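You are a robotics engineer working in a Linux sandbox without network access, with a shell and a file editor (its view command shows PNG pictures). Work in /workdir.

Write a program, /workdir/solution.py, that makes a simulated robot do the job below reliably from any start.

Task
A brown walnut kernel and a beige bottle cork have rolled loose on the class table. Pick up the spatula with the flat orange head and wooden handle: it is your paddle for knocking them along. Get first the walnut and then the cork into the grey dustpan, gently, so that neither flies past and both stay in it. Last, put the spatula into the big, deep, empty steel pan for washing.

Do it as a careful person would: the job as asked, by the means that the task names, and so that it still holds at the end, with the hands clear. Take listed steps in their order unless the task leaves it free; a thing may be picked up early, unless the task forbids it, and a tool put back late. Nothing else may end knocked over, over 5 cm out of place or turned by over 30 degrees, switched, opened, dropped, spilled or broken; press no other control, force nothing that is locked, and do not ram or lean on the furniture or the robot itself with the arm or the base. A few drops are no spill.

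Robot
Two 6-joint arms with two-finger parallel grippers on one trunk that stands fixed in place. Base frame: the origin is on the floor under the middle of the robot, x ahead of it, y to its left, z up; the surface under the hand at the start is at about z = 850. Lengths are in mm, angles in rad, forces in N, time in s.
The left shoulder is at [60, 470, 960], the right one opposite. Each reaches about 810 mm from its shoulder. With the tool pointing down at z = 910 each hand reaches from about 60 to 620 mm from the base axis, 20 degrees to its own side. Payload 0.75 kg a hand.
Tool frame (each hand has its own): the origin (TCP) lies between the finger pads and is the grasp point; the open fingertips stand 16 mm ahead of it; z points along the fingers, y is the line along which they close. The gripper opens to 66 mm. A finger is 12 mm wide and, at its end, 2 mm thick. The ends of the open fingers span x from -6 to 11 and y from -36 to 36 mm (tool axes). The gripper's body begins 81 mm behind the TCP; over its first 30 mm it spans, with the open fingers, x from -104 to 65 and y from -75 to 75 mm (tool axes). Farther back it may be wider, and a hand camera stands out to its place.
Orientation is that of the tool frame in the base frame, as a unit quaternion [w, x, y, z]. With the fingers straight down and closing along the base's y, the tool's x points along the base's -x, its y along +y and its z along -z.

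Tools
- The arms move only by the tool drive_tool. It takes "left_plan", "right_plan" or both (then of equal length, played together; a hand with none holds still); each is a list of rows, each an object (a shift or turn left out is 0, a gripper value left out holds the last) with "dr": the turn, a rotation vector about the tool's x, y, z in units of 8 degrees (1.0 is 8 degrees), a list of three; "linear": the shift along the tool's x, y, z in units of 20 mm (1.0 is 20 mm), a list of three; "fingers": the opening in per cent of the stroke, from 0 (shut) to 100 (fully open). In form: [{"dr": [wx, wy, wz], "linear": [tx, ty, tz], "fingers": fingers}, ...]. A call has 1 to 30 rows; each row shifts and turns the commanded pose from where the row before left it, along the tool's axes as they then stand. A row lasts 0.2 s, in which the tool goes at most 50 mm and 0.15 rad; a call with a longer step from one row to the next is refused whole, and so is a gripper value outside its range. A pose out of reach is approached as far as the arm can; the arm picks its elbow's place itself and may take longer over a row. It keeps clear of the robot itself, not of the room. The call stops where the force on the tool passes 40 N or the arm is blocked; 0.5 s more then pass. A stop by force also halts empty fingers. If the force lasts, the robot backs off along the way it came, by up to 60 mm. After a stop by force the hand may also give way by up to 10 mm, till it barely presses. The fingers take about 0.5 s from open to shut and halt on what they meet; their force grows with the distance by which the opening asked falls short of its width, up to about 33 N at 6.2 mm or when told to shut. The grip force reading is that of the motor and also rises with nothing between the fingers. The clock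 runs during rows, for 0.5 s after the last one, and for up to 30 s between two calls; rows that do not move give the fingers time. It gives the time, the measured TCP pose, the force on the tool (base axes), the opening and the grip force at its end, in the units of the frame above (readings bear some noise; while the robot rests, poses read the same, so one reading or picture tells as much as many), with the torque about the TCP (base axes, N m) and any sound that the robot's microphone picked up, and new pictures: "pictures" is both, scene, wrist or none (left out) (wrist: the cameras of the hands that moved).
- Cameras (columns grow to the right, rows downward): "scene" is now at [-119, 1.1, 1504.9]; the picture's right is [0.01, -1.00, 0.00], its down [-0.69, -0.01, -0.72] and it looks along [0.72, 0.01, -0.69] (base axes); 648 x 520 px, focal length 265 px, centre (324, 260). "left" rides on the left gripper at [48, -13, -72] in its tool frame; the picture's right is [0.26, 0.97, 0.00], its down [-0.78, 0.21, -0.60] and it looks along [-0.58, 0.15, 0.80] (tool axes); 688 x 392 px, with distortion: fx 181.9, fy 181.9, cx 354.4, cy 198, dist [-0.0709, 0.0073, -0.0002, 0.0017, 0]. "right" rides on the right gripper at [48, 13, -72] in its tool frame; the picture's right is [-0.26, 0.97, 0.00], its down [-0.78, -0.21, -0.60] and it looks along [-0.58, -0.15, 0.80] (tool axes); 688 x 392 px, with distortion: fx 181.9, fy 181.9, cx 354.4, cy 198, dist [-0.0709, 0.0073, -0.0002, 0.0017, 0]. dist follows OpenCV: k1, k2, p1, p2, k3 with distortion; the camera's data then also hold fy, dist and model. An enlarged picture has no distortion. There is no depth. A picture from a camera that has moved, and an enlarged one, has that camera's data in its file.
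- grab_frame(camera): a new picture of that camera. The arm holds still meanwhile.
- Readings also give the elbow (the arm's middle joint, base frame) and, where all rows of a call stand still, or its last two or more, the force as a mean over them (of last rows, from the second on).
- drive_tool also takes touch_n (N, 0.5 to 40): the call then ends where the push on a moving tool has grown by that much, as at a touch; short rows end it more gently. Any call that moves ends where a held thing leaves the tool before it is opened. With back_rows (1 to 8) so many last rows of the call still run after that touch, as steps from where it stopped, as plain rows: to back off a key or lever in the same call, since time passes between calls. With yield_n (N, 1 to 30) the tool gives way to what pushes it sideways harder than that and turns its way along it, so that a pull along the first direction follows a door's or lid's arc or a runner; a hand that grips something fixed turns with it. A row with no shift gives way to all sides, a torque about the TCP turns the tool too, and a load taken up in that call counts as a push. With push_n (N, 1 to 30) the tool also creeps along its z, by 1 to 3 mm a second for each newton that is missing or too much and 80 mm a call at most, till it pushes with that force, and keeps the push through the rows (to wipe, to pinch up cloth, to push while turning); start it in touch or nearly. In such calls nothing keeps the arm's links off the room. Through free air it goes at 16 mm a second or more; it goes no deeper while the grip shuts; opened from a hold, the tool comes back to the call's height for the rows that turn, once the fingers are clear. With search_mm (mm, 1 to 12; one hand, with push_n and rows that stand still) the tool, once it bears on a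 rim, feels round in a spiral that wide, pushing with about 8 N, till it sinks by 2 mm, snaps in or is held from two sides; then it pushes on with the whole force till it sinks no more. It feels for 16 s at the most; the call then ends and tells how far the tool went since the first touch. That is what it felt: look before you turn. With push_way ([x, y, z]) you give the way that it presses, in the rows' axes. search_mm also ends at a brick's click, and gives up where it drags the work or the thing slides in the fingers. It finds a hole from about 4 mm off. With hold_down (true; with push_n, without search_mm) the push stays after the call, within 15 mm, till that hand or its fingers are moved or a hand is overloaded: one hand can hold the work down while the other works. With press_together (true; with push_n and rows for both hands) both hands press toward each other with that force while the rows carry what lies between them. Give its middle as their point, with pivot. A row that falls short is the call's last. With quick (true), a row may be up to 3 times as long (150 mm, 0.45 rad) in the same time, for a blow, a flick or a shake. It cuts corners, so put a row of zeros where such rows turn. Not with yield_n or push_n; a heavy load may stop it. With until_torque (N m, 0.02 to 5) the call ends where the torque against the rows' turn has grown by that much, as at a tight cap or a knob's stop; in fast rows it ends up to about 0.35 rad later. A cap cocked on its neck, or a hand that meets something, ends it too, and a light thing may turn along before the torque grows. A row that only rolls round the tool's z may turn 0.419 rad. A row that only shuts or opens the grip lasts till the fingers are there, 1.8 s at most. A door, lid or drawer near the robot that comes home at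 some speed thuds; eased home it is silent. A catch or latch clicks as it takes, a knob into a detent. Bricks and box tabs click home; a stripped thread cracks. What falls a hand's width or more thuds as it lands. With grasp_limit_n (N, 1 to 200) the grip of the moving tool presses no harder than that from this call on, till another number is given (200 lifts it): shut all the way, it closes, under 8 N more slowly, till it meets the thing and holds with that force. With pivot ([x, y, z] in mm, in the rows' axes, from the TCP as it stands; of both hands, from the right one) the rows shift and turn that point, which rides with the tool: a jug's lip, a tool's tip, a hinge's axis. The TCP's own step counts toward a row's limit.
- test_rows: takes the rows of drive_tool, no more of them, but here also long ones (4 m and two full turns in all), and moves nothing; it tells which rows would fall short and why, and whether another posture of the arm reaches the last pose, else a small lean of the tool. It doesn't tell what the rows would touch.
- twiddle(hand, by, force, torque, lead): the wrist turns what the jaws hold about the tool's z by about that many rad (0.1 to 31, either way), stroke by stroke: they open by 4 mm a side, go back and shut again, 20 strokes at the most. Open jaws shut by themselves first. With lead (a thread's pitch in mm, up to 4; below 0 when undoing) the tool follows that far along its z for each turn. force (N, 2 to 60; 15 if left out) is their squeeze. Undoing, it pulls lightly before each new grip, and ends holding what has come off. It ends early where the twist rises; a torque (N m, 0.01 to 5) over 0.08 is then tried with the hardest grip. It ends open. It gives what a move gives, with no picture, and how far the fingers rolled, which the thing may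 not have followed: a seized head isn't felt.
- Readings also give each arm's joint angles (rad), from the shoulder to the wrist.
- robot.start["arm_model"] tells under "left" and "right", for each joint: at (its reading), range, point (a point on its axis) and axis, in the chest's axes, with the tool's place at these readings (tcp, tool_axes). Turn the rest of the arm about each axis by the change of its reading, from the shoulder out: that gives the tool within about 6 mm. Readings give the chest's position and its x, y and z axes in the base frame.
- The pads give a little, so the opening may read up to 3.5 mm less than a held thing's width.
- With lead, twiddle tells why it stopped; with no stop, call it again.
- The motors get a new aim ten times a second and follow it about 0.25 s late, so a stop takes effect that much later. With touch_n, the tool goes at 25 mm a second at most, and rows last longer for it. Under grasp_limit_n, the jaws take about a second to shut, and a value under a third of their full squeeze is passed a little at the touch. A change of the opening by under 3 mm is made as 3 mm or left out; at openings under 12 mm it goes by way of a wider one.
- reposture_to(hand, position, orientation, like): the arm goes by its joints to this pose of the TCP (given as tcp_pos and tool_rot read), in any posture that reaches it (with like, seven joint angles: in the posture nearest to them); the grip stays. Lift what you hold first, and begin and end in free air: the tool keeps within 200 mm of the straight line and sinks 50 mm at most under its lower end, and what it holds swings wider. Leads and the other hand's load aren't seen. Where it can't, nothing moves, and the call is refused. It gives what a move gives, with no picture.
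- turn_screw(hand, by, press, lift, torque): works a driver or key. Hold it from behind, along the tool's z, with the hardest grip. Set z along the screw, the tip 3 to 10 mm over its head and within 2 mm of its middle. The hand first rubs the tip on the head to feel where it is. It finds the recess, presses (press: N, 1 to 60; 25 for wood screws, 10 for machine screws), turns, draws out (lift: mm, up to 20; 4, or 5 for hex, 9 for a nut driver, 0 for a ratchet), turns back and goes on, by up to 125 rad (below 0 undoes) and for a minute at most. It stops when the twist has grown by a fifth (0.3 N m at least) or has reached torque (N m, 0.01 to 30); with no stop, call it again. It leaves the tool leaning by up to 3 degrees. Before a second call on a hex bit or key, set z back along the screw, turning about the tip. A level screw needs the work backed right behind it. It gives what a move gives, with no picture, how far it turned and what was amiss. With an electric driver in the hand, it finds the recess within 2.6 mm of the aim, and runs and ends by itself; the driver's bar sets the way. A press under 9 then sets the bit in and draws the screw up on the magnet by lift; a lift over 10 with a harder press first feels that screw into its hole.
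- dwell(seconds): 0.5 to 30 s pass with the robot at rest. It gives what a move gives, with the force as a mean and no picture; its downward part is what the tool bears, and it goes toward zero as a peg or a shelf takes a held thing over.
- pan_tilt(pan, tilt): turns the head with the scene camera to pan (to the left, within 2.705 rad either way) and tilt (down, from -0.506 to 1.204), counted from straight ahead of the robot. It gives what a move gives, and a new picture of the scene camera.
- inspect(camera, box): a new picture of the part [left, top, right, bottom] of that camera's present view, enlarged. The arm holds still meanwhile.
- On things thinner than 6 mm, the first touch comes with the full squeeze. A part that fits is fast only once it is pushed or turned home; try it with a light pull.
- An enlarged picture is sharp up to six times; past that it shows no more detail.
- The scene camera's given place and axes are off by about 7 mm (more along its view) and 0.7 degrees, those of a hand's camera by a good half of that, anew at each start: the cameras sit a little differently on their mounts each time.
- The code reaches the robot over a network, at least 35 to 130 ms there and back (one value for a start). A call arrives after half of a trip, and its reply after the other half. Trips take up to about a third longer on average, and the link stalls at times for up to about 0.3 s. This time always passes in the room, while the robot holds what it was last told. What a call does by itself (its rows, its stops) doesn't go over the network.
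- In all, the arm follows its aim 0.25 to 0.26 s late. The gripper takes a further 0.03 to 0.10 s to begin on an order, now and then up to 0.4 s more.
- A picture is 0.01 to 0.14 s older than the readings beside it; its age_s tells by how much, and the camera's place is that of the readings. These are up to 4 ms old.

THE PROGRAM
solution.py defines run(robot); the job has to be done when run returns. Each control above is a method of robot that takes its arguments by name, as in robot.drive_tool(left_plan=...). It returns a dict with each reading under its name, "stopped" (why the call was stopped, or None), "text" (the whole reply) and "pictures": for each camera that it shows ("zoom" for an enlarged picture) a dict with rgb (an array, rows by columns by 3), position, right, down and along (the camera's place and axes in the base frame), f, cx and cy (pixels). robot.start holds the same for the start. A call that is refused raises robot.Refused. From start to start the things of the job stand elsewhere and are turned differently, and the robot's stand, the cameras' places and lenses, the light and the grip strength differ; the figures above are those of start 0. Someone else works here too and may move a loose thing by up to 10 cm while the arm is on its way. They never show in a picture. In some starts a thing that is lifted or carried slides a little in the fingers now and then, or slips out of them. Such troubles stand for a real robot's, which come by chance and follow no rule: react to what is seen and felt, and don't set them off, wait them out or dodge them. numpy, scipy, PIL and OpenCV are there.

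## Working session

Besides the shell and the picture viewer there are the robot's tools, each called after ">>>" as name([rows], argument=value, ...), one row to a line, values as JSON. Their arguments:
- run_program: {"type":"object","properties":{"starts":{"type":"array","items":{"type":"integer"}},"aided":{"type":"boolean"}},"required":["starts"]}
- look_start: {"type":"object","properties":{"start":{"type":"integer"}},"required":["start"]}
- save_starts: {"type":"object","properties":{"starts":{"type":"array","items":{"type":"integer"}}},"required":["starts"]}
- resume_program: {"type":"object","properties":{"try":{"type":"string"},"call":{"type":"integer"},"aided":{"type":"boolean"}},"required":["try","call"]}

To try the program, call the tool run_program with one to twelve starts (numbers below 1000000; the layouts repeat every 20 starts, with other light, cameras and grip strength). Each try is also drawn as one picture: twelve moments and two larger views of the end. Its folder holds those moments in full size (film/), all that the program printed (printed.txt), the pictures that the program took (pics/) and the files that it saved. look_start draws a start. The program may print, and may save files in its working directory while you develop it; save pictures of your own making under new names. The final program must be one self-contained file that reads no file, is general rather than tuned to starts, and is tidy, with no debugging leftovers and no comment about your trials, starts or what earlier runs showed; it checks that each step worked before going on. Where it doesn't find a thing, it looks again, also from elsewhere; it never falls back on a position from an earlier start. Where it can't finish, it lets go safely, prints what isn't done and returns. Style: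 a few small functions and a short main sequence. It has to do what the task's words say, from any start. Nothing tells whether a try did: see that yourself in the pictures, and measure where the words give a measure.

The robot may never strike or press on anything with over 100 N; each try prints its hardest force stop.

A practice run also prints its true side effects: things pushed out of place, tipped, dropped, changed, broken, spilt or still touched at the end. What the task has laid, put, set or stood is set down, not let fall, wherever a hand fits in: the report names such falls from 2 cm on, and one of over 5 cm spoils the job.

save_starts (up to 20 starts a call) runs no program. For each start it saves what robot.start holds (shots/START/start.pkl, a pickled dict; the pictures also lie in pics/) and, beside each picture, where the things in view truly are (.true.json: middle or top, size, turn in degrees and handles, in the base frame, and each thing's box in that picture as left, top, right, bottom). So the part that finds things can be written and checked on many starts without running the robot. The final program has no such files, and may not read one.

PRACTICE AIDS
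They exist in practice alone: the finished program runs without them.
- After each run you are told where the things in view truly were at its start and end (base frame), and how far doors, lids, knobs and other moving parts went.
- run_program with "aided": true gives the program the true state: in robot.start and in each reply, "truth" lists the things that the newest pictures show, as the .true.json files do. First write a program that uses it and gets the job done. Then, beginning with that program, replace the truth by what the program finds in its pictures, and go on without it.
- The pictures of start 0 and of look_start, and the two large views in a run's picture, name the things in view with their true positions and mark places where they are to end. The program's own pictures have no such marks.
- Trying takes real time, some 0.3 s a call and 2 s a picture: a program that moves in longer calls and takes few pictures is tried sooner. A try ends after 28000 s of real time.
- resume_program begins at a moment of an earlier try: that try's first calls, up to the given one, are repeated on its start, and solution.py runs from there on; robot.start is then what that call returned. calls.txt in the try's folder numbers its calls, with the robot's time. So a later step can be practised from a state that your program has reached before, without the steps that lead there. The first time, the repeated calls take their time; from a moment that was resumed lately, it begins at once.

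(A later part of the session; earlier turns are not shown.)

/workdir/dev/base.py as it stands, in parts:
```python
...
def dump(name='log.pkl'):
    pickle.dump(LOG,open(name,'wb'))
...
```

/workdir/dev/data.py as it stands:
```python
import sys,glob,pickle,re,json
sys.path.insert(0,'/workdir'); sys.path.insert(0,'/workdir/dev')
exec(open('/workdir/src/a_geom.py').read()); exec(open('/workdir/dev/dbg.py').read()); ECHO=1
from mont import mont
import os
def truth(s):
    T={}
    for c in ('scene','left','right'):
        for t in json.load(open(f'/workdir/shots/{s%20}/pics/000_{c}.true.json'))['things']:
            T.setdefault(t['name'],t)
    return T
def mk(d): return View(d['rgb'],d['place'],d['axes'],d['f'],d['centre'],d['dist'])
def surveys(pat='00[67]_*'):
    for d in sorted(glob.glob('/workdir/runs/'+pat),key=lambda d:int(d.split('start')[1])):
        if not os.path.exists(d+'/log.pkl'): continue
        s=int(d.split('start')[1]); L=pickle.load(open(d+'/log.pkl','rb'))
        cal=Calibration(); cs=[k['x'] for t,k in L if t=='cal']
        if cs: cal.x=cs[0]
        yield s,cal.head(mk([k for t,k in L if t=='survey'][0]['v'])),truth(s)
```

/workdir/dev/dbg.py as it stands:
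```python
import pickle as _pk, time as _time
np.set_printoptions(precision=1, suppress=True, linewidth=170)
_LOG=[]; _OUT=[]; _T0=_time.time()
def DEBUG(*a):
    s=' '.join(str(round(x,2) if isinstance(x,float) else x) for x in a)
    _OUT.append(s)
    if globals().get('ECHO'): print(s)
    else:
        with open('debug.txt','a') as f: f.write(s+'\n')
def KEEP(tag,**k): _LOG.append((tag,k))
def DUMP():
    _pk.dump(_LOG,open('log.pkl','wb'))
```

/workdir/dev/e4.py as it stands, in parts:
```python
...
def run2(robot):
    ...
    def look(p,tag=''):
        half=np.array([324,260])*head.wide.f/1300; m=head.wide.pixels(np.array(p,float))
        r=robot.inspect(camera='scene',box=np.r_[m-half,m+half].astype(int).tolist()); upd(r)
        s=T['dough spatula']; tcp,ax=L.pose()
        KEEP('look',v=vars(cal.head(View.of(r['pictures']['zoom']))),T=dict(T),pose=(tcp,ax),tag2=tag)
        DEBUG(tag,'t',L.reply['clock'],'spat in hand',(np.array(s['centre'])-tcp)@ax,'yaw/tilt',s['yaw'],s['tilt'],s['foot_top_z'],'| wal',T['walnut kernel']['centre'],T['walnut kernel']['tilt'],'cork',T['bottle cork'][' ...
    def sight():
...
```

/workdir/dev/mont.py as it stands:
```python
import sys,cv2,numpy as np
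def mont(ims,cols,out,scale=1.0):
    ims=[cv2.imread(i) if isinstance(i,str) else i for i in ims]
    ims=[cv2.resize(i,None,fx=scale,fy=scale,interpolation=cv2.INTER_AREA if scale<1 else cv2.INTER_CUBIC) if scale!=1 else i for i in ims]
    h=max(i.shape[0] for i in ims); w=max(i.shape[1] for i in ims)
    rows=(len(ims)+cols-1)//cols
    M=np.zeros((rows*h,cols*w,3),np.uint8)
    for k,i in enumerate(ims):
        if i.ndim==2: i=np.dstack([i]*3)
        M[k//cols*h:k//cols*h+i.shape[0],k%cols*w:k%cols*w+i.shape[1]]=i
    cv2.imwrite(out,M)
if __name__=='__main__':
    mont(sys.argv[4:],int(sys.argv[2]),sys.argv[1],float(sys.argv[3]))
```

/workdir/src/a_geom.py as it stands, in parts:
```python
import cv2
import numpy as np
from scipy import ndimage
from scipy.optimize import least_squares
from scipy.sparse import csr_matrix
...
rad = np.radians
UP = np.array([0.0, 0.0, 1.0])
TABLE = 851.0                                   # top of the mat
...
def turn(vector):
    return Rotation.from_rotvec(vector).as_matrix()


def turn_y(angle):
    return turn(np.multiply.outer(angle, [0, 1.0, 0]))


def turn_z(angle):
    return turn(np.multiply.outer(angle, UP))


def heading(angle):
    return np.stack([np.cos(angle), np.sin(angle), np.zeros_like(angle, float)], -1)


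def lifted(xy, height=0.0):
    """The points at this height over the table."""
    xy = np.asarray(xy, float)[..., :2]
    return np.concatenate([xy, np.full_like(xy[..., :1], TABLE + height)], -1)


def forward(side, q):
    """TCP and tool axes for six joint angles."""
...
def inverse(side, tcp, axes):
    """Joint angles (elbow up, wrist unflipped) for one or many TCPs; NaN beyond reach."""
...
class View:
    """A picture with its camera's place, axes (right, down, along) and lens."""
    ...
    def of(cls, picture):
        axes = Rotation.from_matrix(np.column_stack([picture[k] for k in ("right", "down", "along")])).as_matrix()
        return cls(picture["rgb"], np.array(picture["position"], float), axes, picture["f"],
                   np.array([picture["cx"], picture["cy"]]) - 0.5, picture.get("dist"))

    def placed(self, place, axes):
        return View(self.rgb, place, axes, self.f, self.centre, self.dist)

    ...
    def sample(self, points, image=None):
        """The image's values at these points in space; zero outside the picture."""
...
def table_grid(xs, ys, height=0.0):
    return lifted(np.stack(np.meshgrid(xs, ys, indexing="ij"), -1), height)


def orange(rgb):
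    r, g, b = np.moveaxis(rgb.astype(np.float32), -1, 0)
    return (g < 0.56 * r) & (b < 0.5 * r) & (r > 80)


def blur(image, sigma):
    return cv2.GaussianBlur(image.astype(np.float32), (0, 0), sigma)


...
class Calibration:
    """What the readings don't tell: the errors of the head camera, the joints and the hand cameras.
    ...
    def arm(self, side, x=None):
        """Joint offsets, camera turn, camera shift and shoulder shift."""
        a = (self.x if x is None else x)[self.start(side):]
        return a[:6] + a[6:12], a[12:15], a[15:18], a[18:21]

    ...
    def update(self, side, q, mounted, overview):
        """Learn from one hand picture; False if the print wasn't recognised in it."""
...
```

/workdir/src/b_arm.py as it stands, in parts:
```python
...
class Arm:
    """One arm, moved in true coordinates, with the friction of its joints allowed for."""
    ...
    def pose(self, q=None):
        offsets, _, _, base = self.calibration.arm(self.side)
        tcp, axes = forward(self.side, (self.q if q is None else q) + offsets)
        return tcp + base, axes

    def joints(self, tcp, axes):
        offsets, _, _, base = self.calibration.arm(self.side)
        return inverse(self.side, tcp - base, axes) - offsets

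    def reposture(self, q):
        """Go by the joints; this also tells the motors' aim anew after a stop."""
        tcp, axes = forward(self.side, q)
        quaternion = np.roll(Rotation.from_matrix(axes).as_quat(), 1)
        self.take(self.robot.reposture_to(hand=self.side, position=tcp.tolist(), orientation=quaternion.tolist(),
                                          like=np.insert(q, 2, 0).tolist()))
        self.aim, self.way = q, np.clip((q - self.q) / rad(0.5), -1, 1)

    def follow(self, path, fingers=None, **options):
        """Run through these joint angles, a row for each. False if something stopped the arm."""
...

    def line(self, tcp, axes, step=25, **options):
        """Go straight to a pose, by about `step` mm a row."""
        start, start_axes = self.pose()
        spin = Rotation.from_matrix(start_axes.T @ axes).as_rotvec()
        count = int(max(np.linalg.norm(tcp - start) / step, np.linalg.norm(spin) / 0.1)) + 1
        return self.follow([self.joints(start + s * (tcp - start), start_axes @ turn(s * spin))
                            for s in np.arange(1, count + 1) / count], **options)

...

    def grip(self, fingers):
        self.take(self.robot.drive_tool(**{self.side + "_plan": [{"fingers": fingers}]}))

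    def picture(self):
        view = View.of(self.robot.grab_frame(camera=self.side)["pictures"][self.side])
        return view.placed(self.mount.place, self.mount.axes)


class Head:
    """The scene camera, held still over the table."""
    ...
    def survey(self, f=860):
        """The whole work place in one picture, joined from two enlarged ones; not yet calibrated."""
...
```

View /workdir/v/a.png

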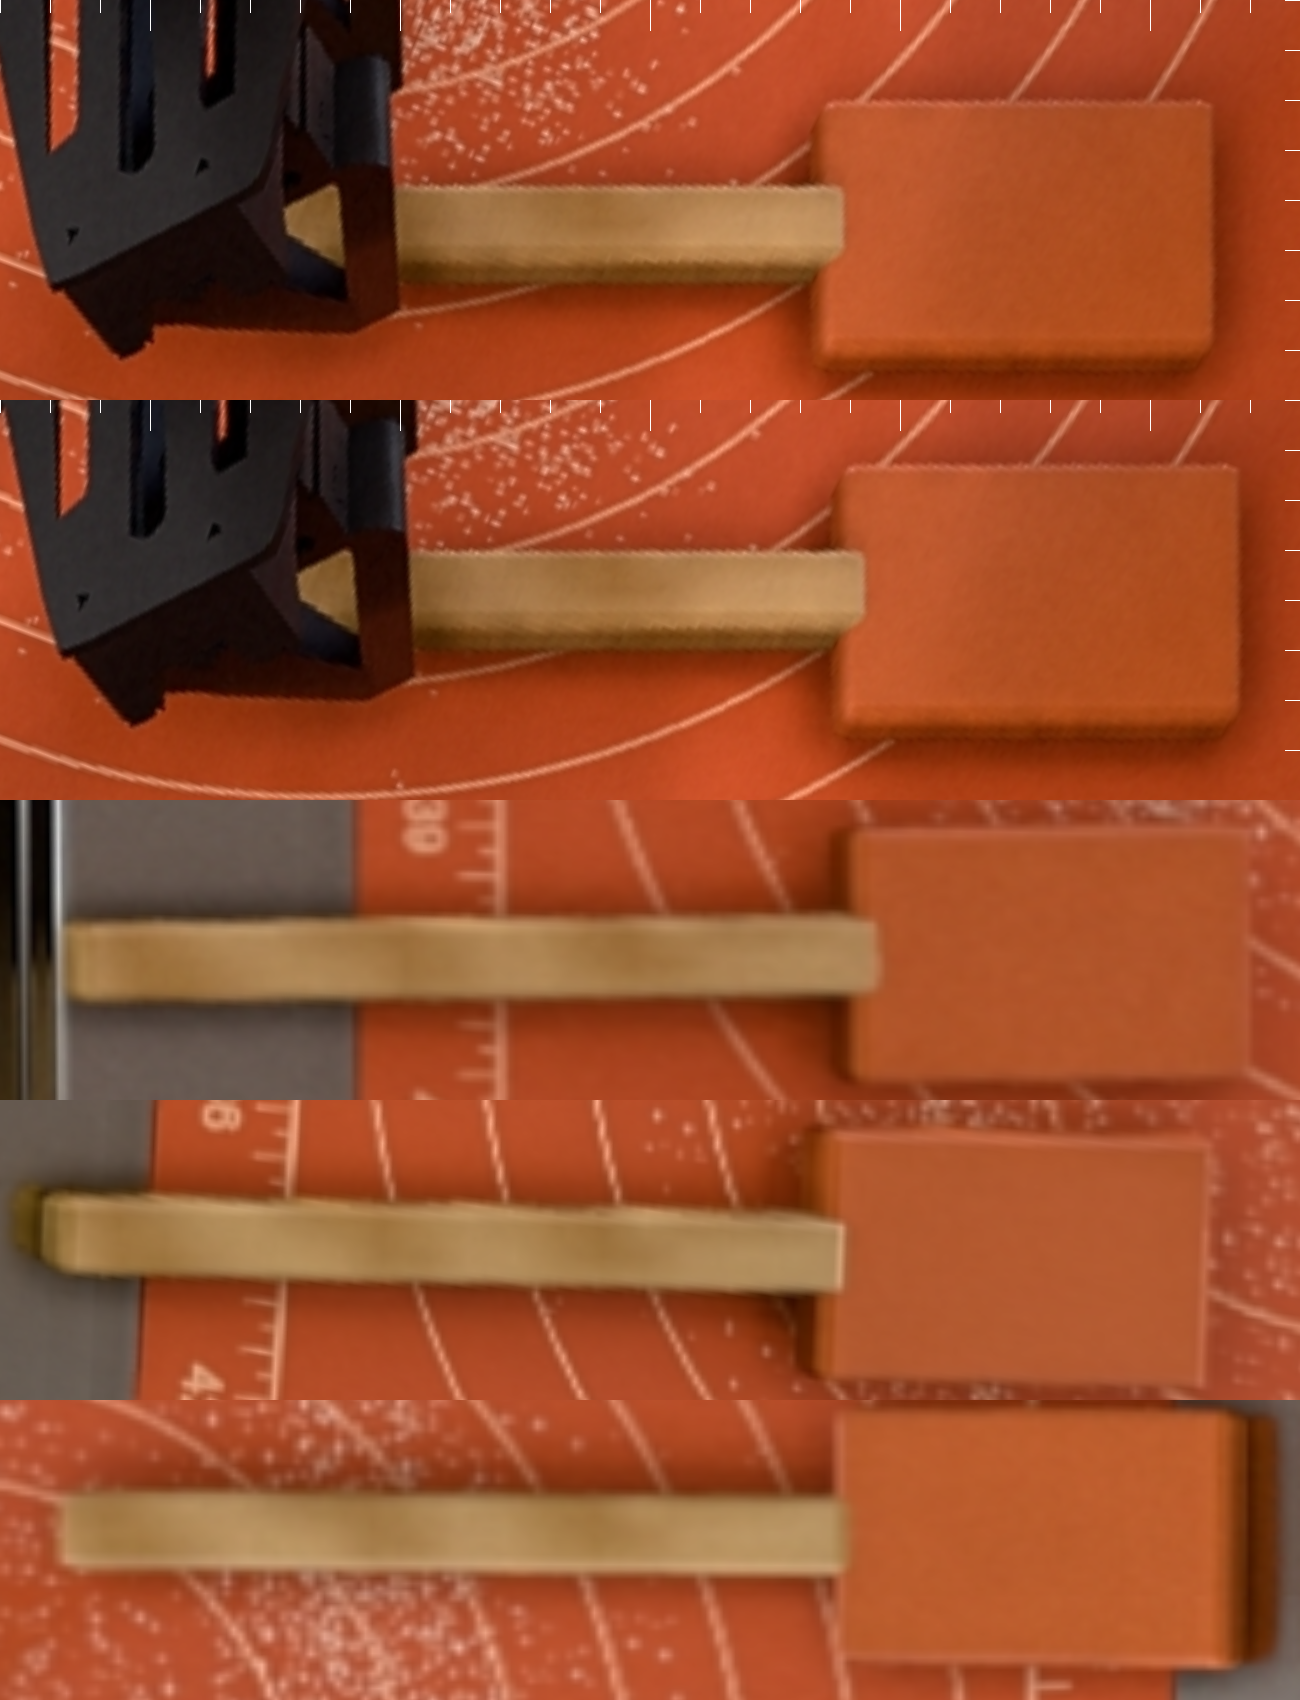

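```bash
cd /workdir; cat > /tmp/t3.py <<'E'
exec(open('/workdir/dev/data.py').read())
S={s:(vv,T) for s,vv,T in surveys()}
pickle.dump({s:(vars(v),T) for s,(v,T) in S.items()},open('/tmp/surv.pkl','wb'))
def hs(rgb):
    r,g,b=np.moveaxis(blur(rgb,0.7),-1,0); return np.degrees(np.arctan2(np.sqrt(3)*(g-b),2*r-g-b)), (r-b)/(r+5), r
ims=[]
for s,(v,T) in S.items():
    t=T['dough spatula']; a=heading(rad(t['yaw'])); w=heading(rad(t['yaw']+90)); c=lifted(t['centre'],8)
    def at(p):
        x=v.sample(p.reshape(-1,p.shape[-2],3)).reshape(-1,3); x=x[x.sum(1)>0]
        if len(x)==0: return np.zeros(3)
        return np.median(x,0)
    def H(x): r,g,b=x; return '%3d/%.2f/%3d'%(np.degrees(np.arctan2(np.sqrt(3)*(g-b),2*r-g-b)),(r-b)/(r+5),r)
    sq=table_grid(np.arange(-4,5.),np.arange(-4,5.))-UP*TABLE
    d=T['dustpan']; u=heading(rad(d['yaw'])); dc=lifted(d['centre'],3)
    print(s,'mat',H(np.median(v.rgb[orange(v.rgb)],0)),'head',H(at(c+a*75+3*sq)),'wood',H(at(c-a*30+sq)),'wal',H(at(np.array(T['walnut kernel']['centre'])+UP*3+sq)),'cork',H(at(np.array(T['bottle cork']['centre'])+1.5*sq)),'floor',at(dc+u*80+4*sq),'lip',at(dc+u*150+2*sq))
    if s in (22,27,28,33,36,39):
        h,sat,val=hs(v.rgb)
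        im=cv2.applyColorMap(np.clip((h-5)*6,0,255).astype(np.uint8),cv2.COLORMAP_TURBO); im[sat<0.25]=(val[sat<0.25]*0.6)[:,None]
        ims.append(im)
mont(ims,2,'v/a.png',0.75)
E
python3 /tmp/t3.py
```

```text
20 mat  13/0.75/164 head  19/0.78/152 wood  32/0.49/162 wal  25/0.72/ 95 cork  25/0.46/152 floor [110. 108. 111.] lip [26. 25. 27.]
21 mat  13/0.74/216 head  18/0.76/220 wood  30/0.51/217 wal  28/0.73/135 cork  26/0.49/183 floor [148. 140. 137.] lip [45. 41. 37.]
22 mat  14/0.78/153 head  19/0.79/155 wood  33/0.53/153 wal  33/0.74/108 cork  25/0.46/115 floor [101.  99. 100.] lip [21. 21. 22.]
23 mat  13/0.75/169 head  19/0.80/167 wood  32/0.52/168 wal  29/0.69/113 cork  23/0.41/125 floor [108. 105. 108.] lip [25. 22. 22.]
24 mat  11/0.71/172 head  17/0.76/168 wood  30/0.45/169 wal  31/0.69/119 cork  26/0.56/115 floor [118. 117. 127.] lip [28. 28. 33.]
25 mat  13/0.75/172 head  18/0.75/176 wood  32/0.50/175 wal  29/0.70/116 cork  29/0.44/110 floor [127. 125. 129.] lip [48. 49. 55.]
26 mat  15/0.79/170 head  19/0.80/172 wood  32/0.51/168 wal  21/0.75/144 cork  23/0.47/157 floor [115. 111. 112.] lip [30. 27. 24.]
27 mat  13/0.74/196 head  19/0.78/195 wood  33/0.48/196 wal  31/0.77/111 cork  20/0.39/131 floor [133. 131. 132.] lip [35. 34. 35.]
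28 mat  13/0.73/206 head  18/0.76/206 wood  31/0.48/208 wal  32/0.77/124 cork  23/0.39/161 floor [150. 148. 153.] lip [64. 65. 75.]
29 mat  14/0.76/167 head  19/0.80/166 wood  32/0.53/160 wal  31/0.75/117 cork  27/0.40/109 floor [113. 110. 110.] lip [30. 27. 25.]
30 mat  15/0.74/177 head  20/0.75/179 wood  37/0.44/182 wal  34/0.69/108 cork  27/0.31/147 floor [111. 115. 118.] lip [27. 26. 25.]
31 mat  13/0.72/177 head  17/0.71/180 wood  34/0.48/178 wal  33/0.79/101 cork  32/0.40/157 floor [111. 111. 112.] lip [25. 24. 22.]
32 mat  12/0.70/177 head  18/0.74/177 wood  33/0.44/182 wal  30/0.62/112 cork  23/0.40/137 floor [121. 123. 131.] lip [33. 32. 37.]
33 mat  13/0.74/186 head  18/0.74/195 wood  32/0.47/185 wal  29/0.73/131 cork  24/0.34/135 floor [124. 124. 133.] lip [48. 54. 67.]
34 mat  13/0.72/181 head  18/0.74/187 wood  33/0.47/184 wal  32/0.76/ 87 cork  26/0.32/159 floor [123. 125. 128.] lip [28. 29. 30.]
35 mat  14/0.78/172 head  19/0.79/174 wood  32/0.51/173 wal  30/0.68/118 cork  27/0.37/151 floor [109. 105. 105.] lip [28. 24. 21.]
36 mat  12/0.70/199 head  18/0.76/198 wood  30/0.46/207 wal  31/0.75/120 cork  26/0.49/155 floor [138. 133. 138.] lip [40. 36. 38.]
37 mat  13/0.76/175 head  18/0.79/178 wood  31/0.50/182 wal  30/0.74/112 cork  21/0.36/138 floor [115. 111. 113.] lip [27. 26. 27.]
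38 mat  14/0.74/166 head  19/0.77/163 wood  34/0.46/166 wal  36/0.74/109 cork  25/0.35/109 floor [104. 107. 112.] lip [23. 23. 25.]
39 mat  13/0.77/170 head  18/0.81/174 wood  30/0.55/165 wal  30/0.77/120 cork  29/0.53/143 floor [108. 100.  98.] lip [25. 22. 20.]
```

View /workdir/v/a.png

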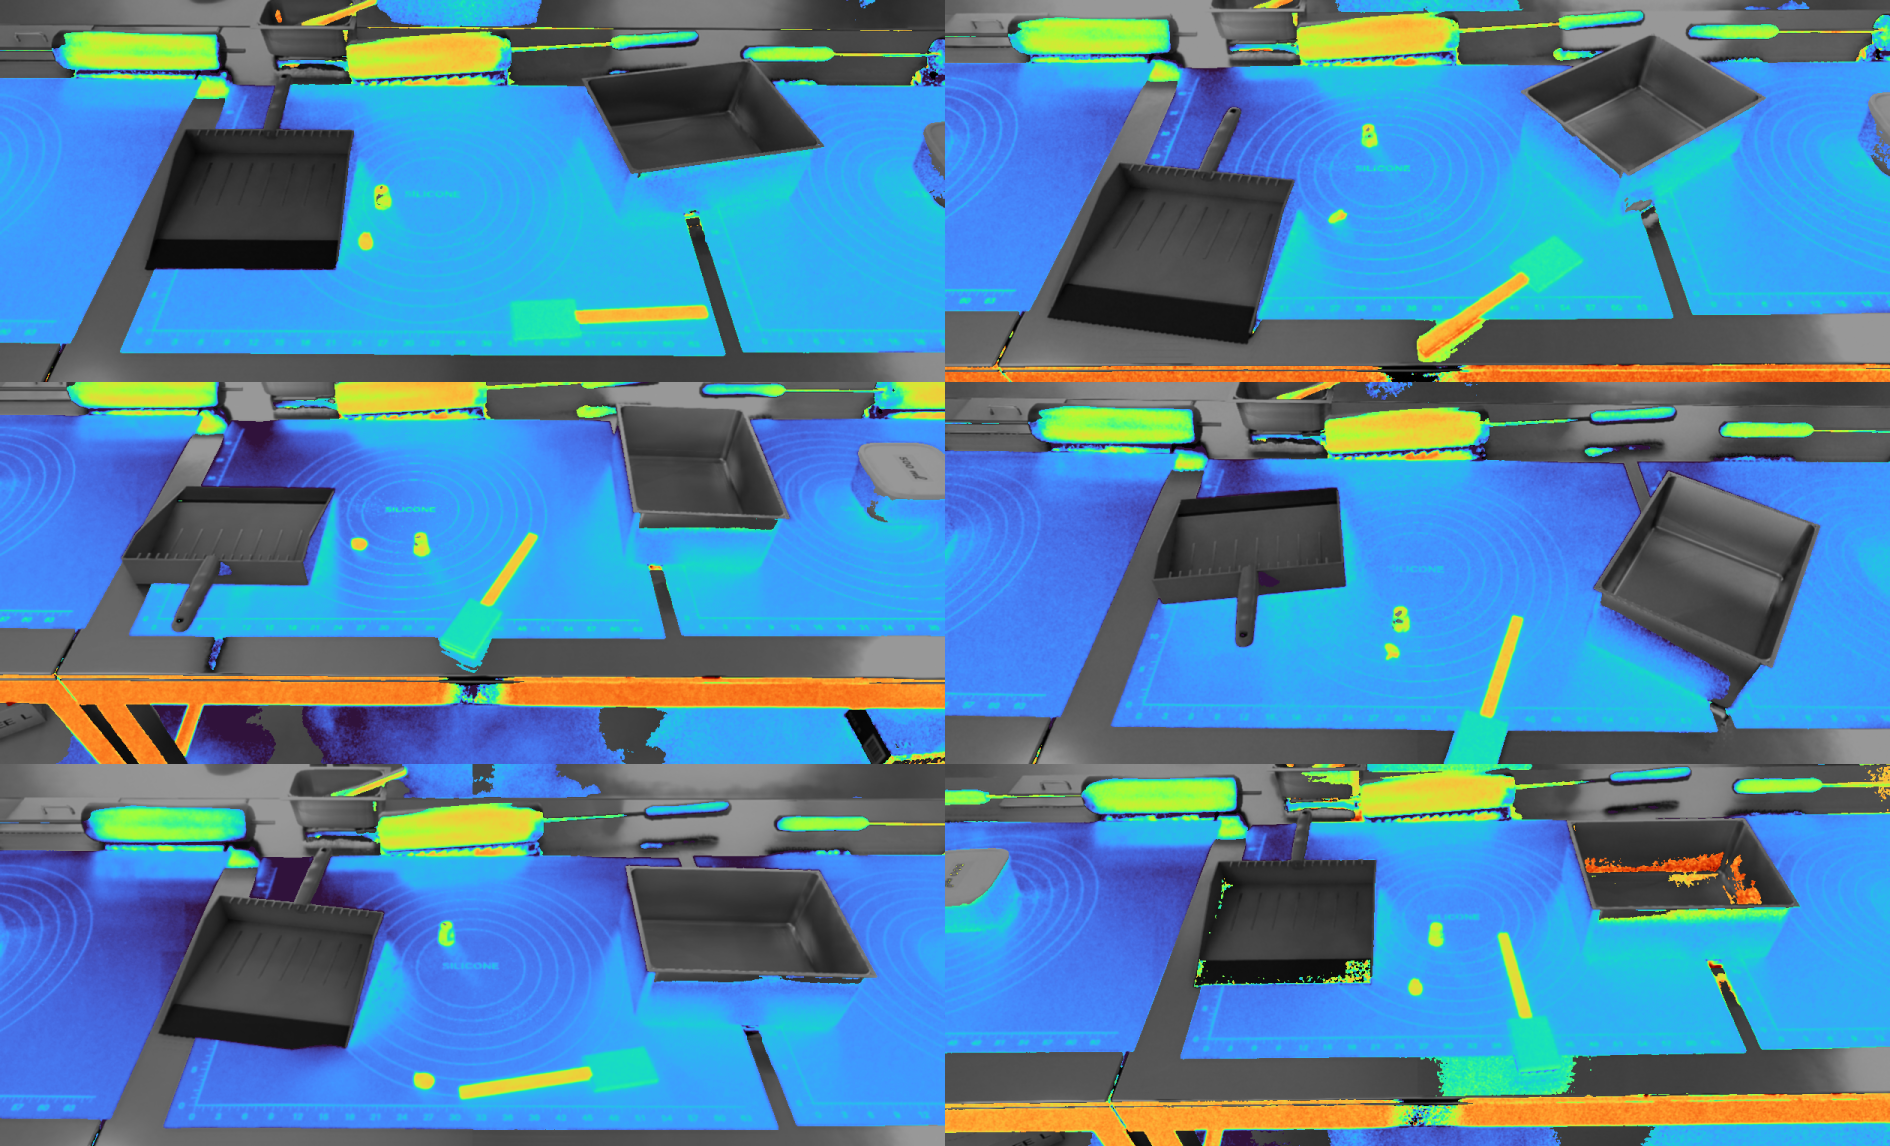

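```bash
cd /workdir; cat > src/c_fit.py <<'E'


# ---------------------------------------------------------------- fitting shapes to pictures

def frame(place, axes=np.eye(3)):
    return np.block([[axes, np.reshape(place, (3, 1))], [np.zeros((1, 3)), np.ones((1, 1))]])


def put(pose, points):
    return points @ pose[:3, :3].T + pose[:3, 3]


def bar(start, end, width, thickness, bevel=1.5):
    """Corners of a bevelled box along x."""
    signs = np.array(list(product((-1, 1), repeat=3)))
    half = np.array([end - start, width, thickness]) / 2
    return np.vstack([signs * (half - bevel * (1 - keep)) for keep in np.eye(3)]) + [(start + end) / 2, 0, 0]


# The spatula's frame: origin at the middle of the head's front edge, x from handle to head, z off its flat.
HANDLE, BLADE = bar(-235, -75, 15.5, 9), bar(-80, 0, 52, 8)


def colours(rgb):
    """Hue in degrees, saturation and brightness."""
    r, g, b = np.moveaxis(blur(rgb, 0.7), -1, 0)
    return np.degrees(np.arctan2(np.sqrt(3) * (g - b), 2 * r - g - b)), (r - b) / (r + 5), r


def ramp(value, low, high):
    return np.clip((value - low) / (high - low), 0, 1)


def wood(rgb):
    """From 0 to 1: how much each pixel looks like wood, cork or walnut."""
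    hue, saturation, bright = colours(rgb)
    return ramp(hue, 21, 27) * ramp(hue, 62, 52) * ramp(saturation, 0.22, 0.34) * ramp(bright, 25, 40)


class Evidence:
    """A picture's score for each pixel, summed quickly over the outline of a convex solid."""

    def __init__(self, view, score):
        self.view, self.sums = view, np.pad(np.cumsum(score, 1, dtype=float), ((1, 1), (1, 0)))

    def inside(self, corners):
        pixels = self.view.pixels(corners)
        hull = pixels[cv2.convexHull(pixels.astype(np.float32), returnPoints=False)[:, 0]]
        edges = np.roll(hull, -1, 0) - hull
        x, y = (hull + edges * ((np.arange(24) + 0.5) / 24)[:, None, None]).T
        return ndimage.map_coordinates(self.sums, [y + 1, x + 0.5], order=1, mode="nearest").mean(1) @ edges[:, 1]


def climb(score, start, steps, finest=0.02):
    """The parameters near the start that score best."""
    x, steps = np.array(start, float), np.array(steps, float)
    for size in (1.0, 0.3):
        simplex = np.vstack([np.zeros(len(x)), size * np.eye(len(x))])
        x = x + steps * minimize(lambda z: -score(x + steps * z), simplex[0], method="Nelder-Mead",
                                 options={"initial_simplex": simplex, "xatol": finest, "fatol": np.inf}).x
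    return x
E
sed -i 's/^from scipy.optimize import least_squares/from scipy.optimize import least_squares, minimize/; s/^import cv2/from itertools import product\n\nimport cv2/' src/a_geom.py
cat > /tmp/t4.py <<'E'
exec(open('/workdir/dev/data.py').read()); exec(open('/workdir/src/c_fit.py').read())
import time
L=pickle.load(open('runs/005_start0/log.pkl','rb'))
ov=mk([k for t,k in L if t=='survey'][0]['v'])
cal=Calibration()
PAD=np.array([6,0,12.])
def held(x):
    alpha,lever,off,side,yaw=x
    R=turn_y(-np.pi/2-alpha)@turn_z(yaw)
    return frame(PAD+R@[lever,side,off],R)
def flat(view,f=260):
    v=View(None,view.place,view.axes,f,np.array([200.,330]))
    px=np.stack(np.meshgrid(np.arange(400),np.arange(480)),-1)
    pts=view.place+np.concatenate([(px-v.centre)/f,np.ones((480,400,1))],-1)@view.axes.T
    v.rgb=view.sample(pts); return v
x=np.array([rad(50),175,0,0,0]); ims=[]; n=0; last=None
for t,k in L:
    if t=='look': last=k
    if t!='hand': continue
    m=mk(k['v']); n+=1
    if n not in (7,8): cal.update('left',k['q'],m,ov)
    if n<7: continue
    t0=time.time()
    _,tilt,shift,_=cal.arm('left')
    v=flat(m.placed(m.place+shift,turn(tilt)@m.axes))
    w=wood(v.rgb); dark=ramp(v.rgb.max(-1).astype(float),70,40)
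    ev=Evidence(v,w-(1-w)*(1-0.9*dark))
    # weight: far part counts more
    def score(x):
        P=held(x)
        return ev.inside(put(P,bar(-235,-x[1]+10,15.5,9)))+4*ev.inside(put(P,bar(-x[1]+10,-75,15.5,9,0))) -(x[2]**2*3+x[3]**2*10+(x[4]/0.03)**2*3)
    x=max((climb(score,x+[da,0,0,0,0],[0.05,3,1,1,0.02]) for da in (-0.15,0,0.15)),key=score)
    off,_,_,base=cal.arm('left'); tcp,ax=forward('left',k['q']+off); W=frame(tcp+base,ax)@held(x)
    s=last['T']['dough spatula']
    print(n,np.degrees(x[0]).round(1),x[1:4],np.degrees(x[4]).round(1),'centre',put(W,np.array([-117.5,0,0])),'low',put(W,BLADE)[:,2].min().round(1),'| last truth',last['tag2'],s['centre'],s['foot_top_z'],s['tilt'],round(time.time()-t0,1),shift)
    im=v.rgb[...,::-1].copy()
    for B in (HANDLE,BLADE): cv2.polylines(im,[(cv2.convexHull(v.pixels(put(held(x),B)).astype(np.float32))*16).astype(np.int32)],True,(0,255,0),1,cv2.LINE_AA,4)
    ims.append(im)
mont(ims,4,'v/a.png',1)
E
python3 /tmp/t4.py | grep -v sight
```

```text
7 49.2 [174.6  -6.2  -0.8] -1.7 centre [429.3 -62.  852.4] low 846.6 | last truth shut [434.0, -61.0, 857.0] [852.0, 861.0] 0 0.4 [-4.8  6.1  2.3]
8 49.0 [174.8  -6.9  -0.7] -1.6 centre [429.2 -62.9 996.3] low 989.5 | last truth lifted [434.0, -61.0, 1002.0] [997.0, 1007.0] 0 0.2 [-4.8  6.1  2.3]
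9 49.9 [174.   -5.4  -0.6] -1.5 centre [535.1 134.6 994.1] low 875.9 | last truth lifted [434.0, -61.0, 1002.0] [997.0, 1007.0] 0 0.2 [-4.5  6.3  2. ]
10 48.4 [169.9  -6.8  -0.4] -1.0 centre [387.3 127.8 981.5] low 863.7 | last truth end [388.0, 127.0, 979.0] [861.0, 1097.0] 91 0.2 [-4.4  6.3  2.2]
11 48.9 [174.   -5.9  -0.5] -1.2 centre [398.7  93.7 999.5] low 881.4 | last truth end [388.0, 127.0, 979.0] [861.0, 1097.0] 91 0.2 [-4.4  6.3  2.2]
12 48.9 [176.9  -6.1  -0.2] -0.5 centre [369.  231.4 972.3] low 854.5 | last truth end [372.0, 233.0, 974.0] [856.0, 1092.0] 90 0.2 [-4.4  6.3  2.2]
13 45.7 [176.9  -5.4  -0.4] -0.6 centre [334.5 236.7 996.1] low 878.6 | last truth end [372.0, 233.0, 974.0] [856.0, 1092.0] 90 0.2 [-4.3  6.4  2.2]
14 68.0 [168.   -6.4   0. ] -0.6 centre [512.8 282.6 985. ] low 872.1 | last truth end [515.0, 281.0, 979.0] [865.0, 1093.0] 74 0.3 [-4.3  6.5  2.2]
15 65.4 [177.2  -7.2   0.2] -0.9 centre [557.9 -46.7 997.3] low 879.3 | last truth end [515.0, 281.0, 979.0] [865.0, 1093.0] 74 0.2 [-4.3  6.5  2.2]
16 39.6 [409.6 -14.2  -1. ] -5.8 centre [585.3 -25.  756.9] low 647.3 | last truth end [487.0, -2.0, 986.0] [898.0, 1074.0] 134 0.4 [-4.3  6.5  2.2]
```

View /workdir/v/a.png

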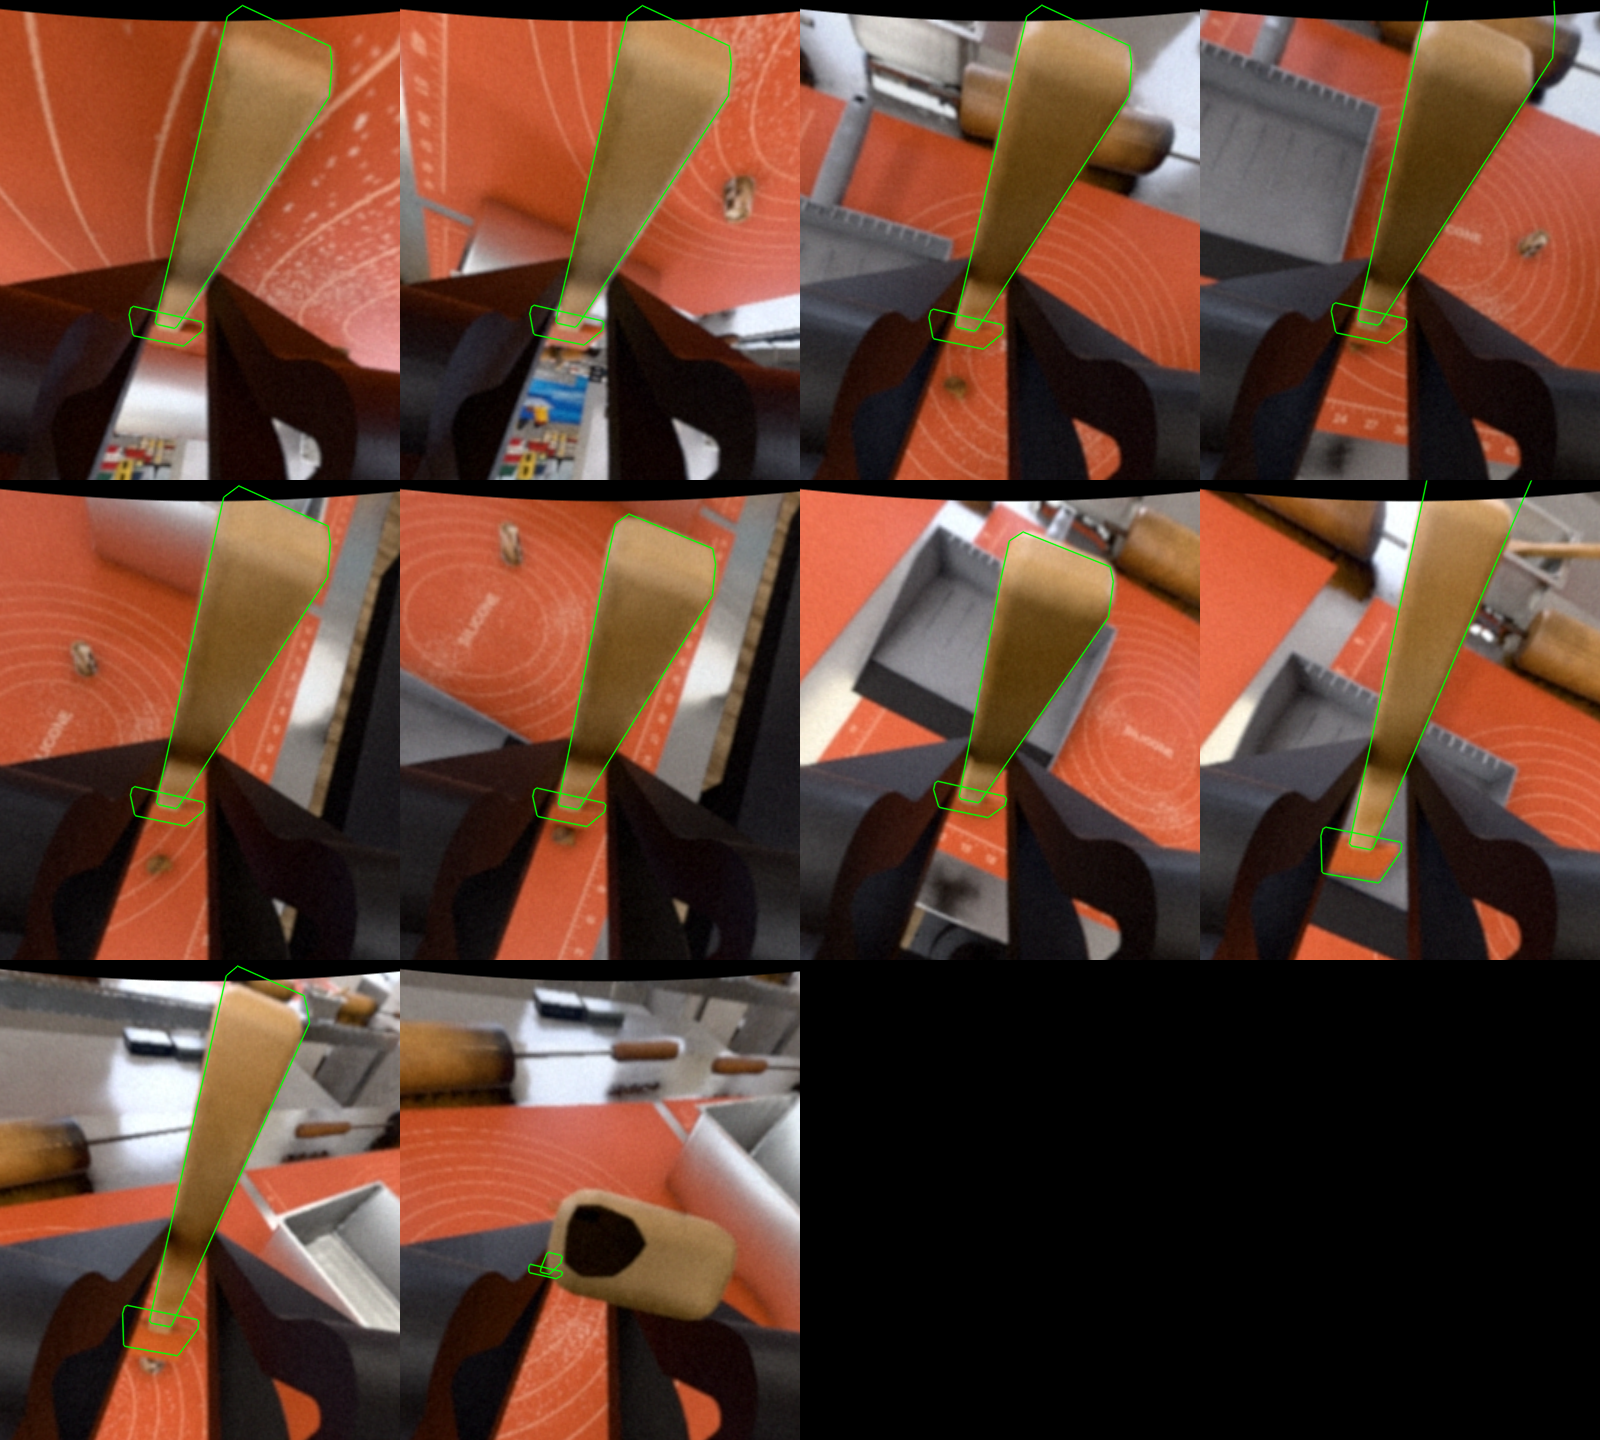

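>>> save_starts(starts=[49,69,89,109])

```text
shots/49: start.pkl, pics/000_scene.true.json, pics/000_right.true.json, pics/000_left.true.json
shots/69: start.pkl, pics/000_scene.true.json, pics/000_right.true.json, pics/000_left.true.json
shots/89: start.pkl, pics/000_scene.true.json, pics/000_right.true.json, pics/000_left.true.json
shots/109: start.pkl, pics/000_scene.true.json, pics/000_right.true.json, pics/000_left.true.json
```

```bash
cd /workdir; python3 - <<'E'
import re
s=open('src/b_arm.py').read()
s=s.replace('''        tcp, axes = forward(self.side, (self.q if q is None else q) + offsets)
        return tcp + base, axes

    def joints(self, tcp, axes):
        offsets, _, _, base = self.calibration.arm(self.side)
        return inverse(self.side, tcp - base, axes) - offsets
''','''        tcp, axes = forward(self.side, (self.q if q is None else q) + offsets)
        return frame(tcp + base, axes)

    def joints(self, pose, shifts=0):
        """Joint angles for a pose of the tool, or for many shifted copies of it."""
        offsets, _, _, base = self.calibration.arm(self.side)
        return inverse(self.side, pose[:3, 3] + shifts - base, pose[:3, :3]) - offsets
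''')
a=s.index('    def line('); b=s.index('    def grip(')
s=s[:a]+'''    def line(self, goal, step=25, **options):
        """Go straight to a pose, by about `step` mm a row."""
        start = self.pose()
        shift, spin = (goal - start)[:3, 3], Rotation.from_matrix(start[:3, :3].T @ goal[:3, :3]).as_rotvec()
        count = int(max(np.linalg.norm(shift) / step, np.linalg.norm(spin) / 0.1)) + 1
        return self.follow([self.joints(start @ frame(0 * UP, turn(s * spin)), s * shift)
                            for s in np.arange(1, count + 1) / count], **options)

    def swing(self, q, **options):
        """Go by the joints, all in step."""
        count = int(max(np.abs(q - self.q).sum() / 0.22, np.linalg.norm((self.pose(q) - self.pose())[:3, 3]) / 38)) + 1
        return self.follow(np.linspace(self.q, q, count + 1)[1:], **options)

    def settle(self, goal, point=np.zeros(3), within=(3, 3, 1.0)):
        """Correct the pose till this point of the tool is close enough to its place."""
        for _ in range(5):
            if np.all(np.abs(put(self.pose(), point) - put(goal, point)) < within) or not self.line(goal):
                break

'''+s[b:]
open('src/b_arm.py','w').write(s)
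E
sleep 5; for s in 49 69 89 109; do python3 -c "
import pickle;d=pickle.load(open('shots/$s/start.pkl','rb'));print($s,d['pictures']['scene']['f'])"; done
```

```text
49 267.1
69 270.4
89 305.0
109 258.3
```

```bash
cd /workdir; cat > dev/e6.py <<'E'
PAD=np.array([6,0,12.]); inv=np.linalg.inv
def held(x):
    alpha,lever,off,side,yaw=x
    R=turn_y(-np.pi/2-alpha)@turn_z(yaw)
    return frame(PAD+R@[lever,side,off],R)
def flat(view,f=260):
    v=View(None,view.place,view.axes,f,np.array([200.,330]))
    px=np.stack(np.meshgrid(np.arange(400),np.arange(480)),-1)
    pts=view.place+np.concatenate([(px-v.centre)/f,np.ones((480,400,1))],-1)@view.axes.T
    v.rgb=view.sample(pts); return v
def inhand(cal,m,x0):
    _,tilt,shift,_=cal.arm('left')
    v=flat(m.placed(m.place+shift,turn(tilt)@m.axes))
    w=wood(v.rgb); dark=ramp(v.rgb.max(-1).astype(float),70,40)
    ev=Evidence(v,w-(1-w)*(1-0.9*dark))
    near,far=bar(-235,-170,14.5,9),bar(-170,-75,14.5,9,0)
    def score(x):
        P=held(x)
        return ev.inside(put(P,near))+4*ev.inside(put(P,far)) -((x[2]+1.5)**2*10+x[3]**2*10+(x[4]/0.03)**2*3+(x[1]-x0[1])**2*3)
    return max((climb(score,x0+[da,0,0,0,0],[0.05,3,1,1,0.02]) for da in (-0.15,0,0.15)),key=score)
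def blade(p,psi,theta,gap):
    R=turn_z(rad(psi))@turn_y(rad(theta))
    return frame(lifted(p,gap-(BLADE@R.T)[:,2].min()),R)
def up(P,h): return frame(UP*h)@P
VAR={267.1:((90,90),(180,90)),270.4:((90,110),(0,110)),305.0:((90,70),(0,50)),258.3:((90,50),(0,25))}
def run(robot):
    try: run2(robot)
    finally: DUMP()
def run2(robot):
    var=VAR[round(robot.start['pictures']['scene']['f'],1)]; DEBUG('variant',var)
    cal=Calibration(); L,R=Arm(robot,'left',cal),Arm(robot,'right',cal)
    for a in (L,R): a.reposture(rad([0,-25,87,0,115,0]))
    head=Head(robot,cal); ov=head.survey(); KEEP('survey',v=vars(ov))
    T={}; S={'x':np.array([rad(50),190,-1.5,0,0])}
    def upd(r):
        for t in r.get('truth') or []: T[t['name']]=t
    def look(p,name,tag='',fit=True):
        half=np.array([324,260])*head.wide.f/1500; m=head.wide.pixels(np.array(p,float))
        r=robot.inspect(camera='scene',box=np.r_[m-half,m+half].astype(int).tolist()); upd(r)
        seen=name in [t['name'] for t in r.get('truth') or []]
        r2=robot.grab_frame(camera='left'); upd(r2); seen2=name in [t['name'] for t in r2.get('truth') or []]
        v=View.of(r2['pictures']['left']).placed(L.mount.place,L.mount.axes)
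        x=inhand(cal,v,S['x']) if fit else S['x']
        s=T['dough spatula']; W=L.pose()@held(x); o=T[name]
        KEEP('look',v=vars(cal.head(View.of(r['pictures']['zoom']))),T=dict(T),tag2=tag); KEEP('hand',v=vars(v),q=L.q,x=cal.x.copy(),T=dict(T),tag2=tag)
        DEBUG(tag,'t',L.reply['clock'],'al %.1f lev %.1f off %.1f'%(np.degrees(x[0]),x[1],x[2]),'tip',W[:2,3],'low %.1f true %d'%(put(W,BLADE)[:,2].min()-TABLE,s['foot_top_z'][0]-TABLE),'cerr',put(W,np.array([-117.5,0,0]))-s['centre'],'| obj',np.array(o['centre']).astype(int),o['tilt'],'*' if seen or seen2 else '','dp',T['dustpan']['centre'][:2])
        return x
    def sight():
        v=L.picture(); KEEP('sight',v=vars(v),q=L.q); return cal.update('left',L.q,v,ov)
    upd(robot.start)
    for q in ([43,15,65,0,100,43],[40,5,95,30,30,140],[40,20,75,-20,60,-60]):
        L.swing(rad(q)); sight()
    s=T['dough spatula']; a=heading(rad(s['yaw'])); SP=frame(lifted(np.array(s['centre'])+a*117.5,4.5),turn_z(rad(s['yaw'])))
    G=SP@inv(held(S['x'])); low=np.array([11,0,16.]); G=up(G,TABLE+1.5-put(G,low)[2])
    L.swing(L.joints(up(G,70)),fingers=65); sight()
    L.line(up(G,15)); L.line(G,5); L.settle(G,low); DEBUG('at grasp',(L.pose()-G)[:3,3],(inv(L.pose())@SP)[:3,3],held(S['x'])[:3,3])
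    L.grip(0); S['x']=look(G[:3,3],'dough spatula','shut')
    L.line(up(G,30),8); L.line(up(G,170))
    def push(name,to,cfg,lip=None,gap=3.5):
        o=np.array(T[name]['centre'],float); d=lifted(to)-lifted(o); n=np.linalg.norm(d); u=d/n
        ang=np.degrees(np.arctan2(u[1],u[0])); psi=cfg[0]+ang-(90 if lip is None else 0)
        p0=lifted(o-u*36)
        tool=lambda p,g: blade(p,psi,cfg[1],g)@inv(held(S['x']))
        DEBUG('push',name,ang,n,np.degrees(L.joints(tool(p0,80))),np.degrees(L.joints(tool(lifted(to),gap))))
        L.swing(L.joints(tool(p0,110))); L.line(tool(p0,40)); sight(); S['x']=look(p0+UP*30,name,'hover')
        tip=held(S['x'])[:3,3]
        L.line(tool(p0,gap+4),6); L.settle(tool(p0,gap),tip); look(p0+UP*30,name,'down')
        if lip is None:
            N=int((n+18)/20)+1
            for k in range(1,N+1):
                p=p0+u*(n+18)*k/N; L.line(tool(p,gap),7)
                if k%3==0 or k==N: look(p+UP*30,name,'mid')
        else:
            for x in lip+np.array([-45,-32,-26,-20,-14,-8,-2,6,16,30,50,70]):
                if x<p0[0]+3: continue
                p=p0+u*(x-p0[0])/u[0]; L.line(tool(p,gap+6*ramp(x-lip,-30,-5)),5); look(p+UP*30,name,'lip%+d'%(x-lip))
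        L.line(tool(p-u*12,gap+16),8); L.line(tool(p-u*12,120)); look(p,name,'after')
    for name,y in (('walnut kernel',330),('bottle cork',280)):
        push(name,[325,y],var[0])
        o=T[name]['centre']
        push(name,[460,o[1]+10],var[1],T['dustpan']['centre'][0]-171.5)
    L.reposture(rad([0,-25,87,0,115,0])); look([450,330,860],'bottle cork','final',False)
E
cat src/a_geom.py dev/dbg.py src/b_arm.py src/c_fit.py dev/e6.py > solution.py
python3 - <<'E'
exec(open('/workdir/solution.py').read())
H=inv(held([rad(50),190,-1.5,0,0]))
def q(P): return np.degrees(inverse('left',P[:3,3],P[:3,:3]))
for v in VAR.values():
    print(v)
    for p,c,g in (((330,40),v[0],110),((330,40),v[0],3),((325,310),v[0],3),((290,330),v[1],110),((290,280),v[1],3),((450,340),v[1],3)):
        print('   ',p,q(blade(p,*c,g)@H))
E
```

```text
((90, 90), (180, 90))
    (330, 40) [ 44.2   3.4  81.5  38.6  61.7 125.8]
    (330, 40) [ 44.2   5.2  99.9  48.7  47.  108.7]
    (325, 310) [ -1.6 -15.3 122.7  51.   80.2  75.5]
    (290, 330) [  66.   -39.   119.1  -45.5   78.7 -113.4]
    (290, 280) [ 71.8 -28.4 133.3 -52.4  66.7 -89.9]
    (450, 340) [  30.3  -16.7  124.   -42.8   34.7 -122.1]
((90, 110), (0, 110))
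    (330, 40) [ 31.   -7.4 108.6  73.3  57.2  89.3]
    (330, 40) [ 31.    0.3 122.   87.8  53.7  64.1]
    (325, 310) [-22.1  -4.8 127.9  61.2  96.2  51.3]
    (290, 330) [ 15.7  34.3  49.4  46.5 159.5  50.1]
    (290, 280) [ 20.9  39.6  60.7  34.2 143.4  36.1]
    (450, 340) [11.2  nan  nan  nan  nan  nan]
((90, 70), (0, 50))
    (330, 40) [ 54.8  28.6  36.4  16.8  89.7 148.5]
    (330, 40) [ 54.8  22.   68.2  18.4  65.7 140.7]
    (325, 310) [ 23.  -12.7 112.6  29.3  70.1 105.3]
    (290, 330) [ 42.7 -27.8 105.6   7.2 109.4  44.7]
    (290, 280) [ 51.4 -21.2 121.1   7.8  86.4  50.5]
    (450, 340) [ 22.6  -3.3 103.6   3.8  89.   22.3]
((90, 50), (0, 25))
    (330, 40) [62. nan nan nan nan nan]
    (330, 40) [62. nan nan nan nan nan]
    (325, 310) [ 42.    0.1  99.5   7.7  73.8 130.2]
    (290, 330) [ 86.2 -42.4 126.7 -15.   94.5  84.8]
    (290, 280) [ 87.2 -28.4 139.4 -16.1  69.   93. ]
    (450, 340) [ 37.5 -23.3 135.8 -10.9  56.1  42.7]
```

```bash
cd /workdir; sed -i 's/^VAR=.*/VAR={267.1:((90,90),(180,90)),270.4:((90,115),(180,70)),305.0:((90,70),(0,50)),258.3:((90,100),(0,25))}/' dev/e6.py; cat src/a_geom.py dev/dbg.py src/b_arm.py src/c_fit.py dev/e6.py > solution.py
python3 - <<'E'
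exec(open('/workdir/solution.py').read())
H=inv(held([rad(50),190,-1.5,0,0]))
def q(P): return np.degrees(inverse('left',P[:3,3],P[:3,:3]))
for v in list(VAR.values())[1::2]:
    print(v)
    for p,c,g in (((330,40),v[0],110),((330,40),v[0],3),((325,310),v[0],3),((290,330),v[1],110),((290,280),v[1],3),((450,340),v[1],3)):
        print('   ',p,q(blade(p,*c,g)@H))
E
```

```text
((90, 115), (180, 70))
    (330, 40) [ 27.8  -8.2 114.2  81.7  59.7  80. ]
    (330, 40) [ 27.8   1.4 126.1  94.6  59.   54.9]
    (325, 310) [-25.7  -0.4 128.4  62.   99.9  46.1]
    (290, 330) [  37.5  -23.3  101.3  -18.1   77.9 -142.5]
    (290, 280) [  46.2  -17.4  117.   -24.4   61.  -125.6]
    (450, 340) [  20.8    1.8   96.5  -12.7   54.  -154.3]
((90, 100), (0, 25))
    (330, 40) [ 37.8  -3.5  96.1  55.3  56.4 108.6]
    (330, 40) [ 37.8   1.  111.9  69.7  46.9  85.6]
    (325, 310) [-12.9 -11.6 126.   57.6  88.3  62.6]
    (290, 330) [ 86.2 -42.4 126.7 -15.   94.5  84.8]
    (290, 280) [ 87.2 -28.4 139.4 -16.1  69.   93. ]
    (450, 340) [ 37.5 -23.3 135.8 -10.9  56.1  42.7]
```

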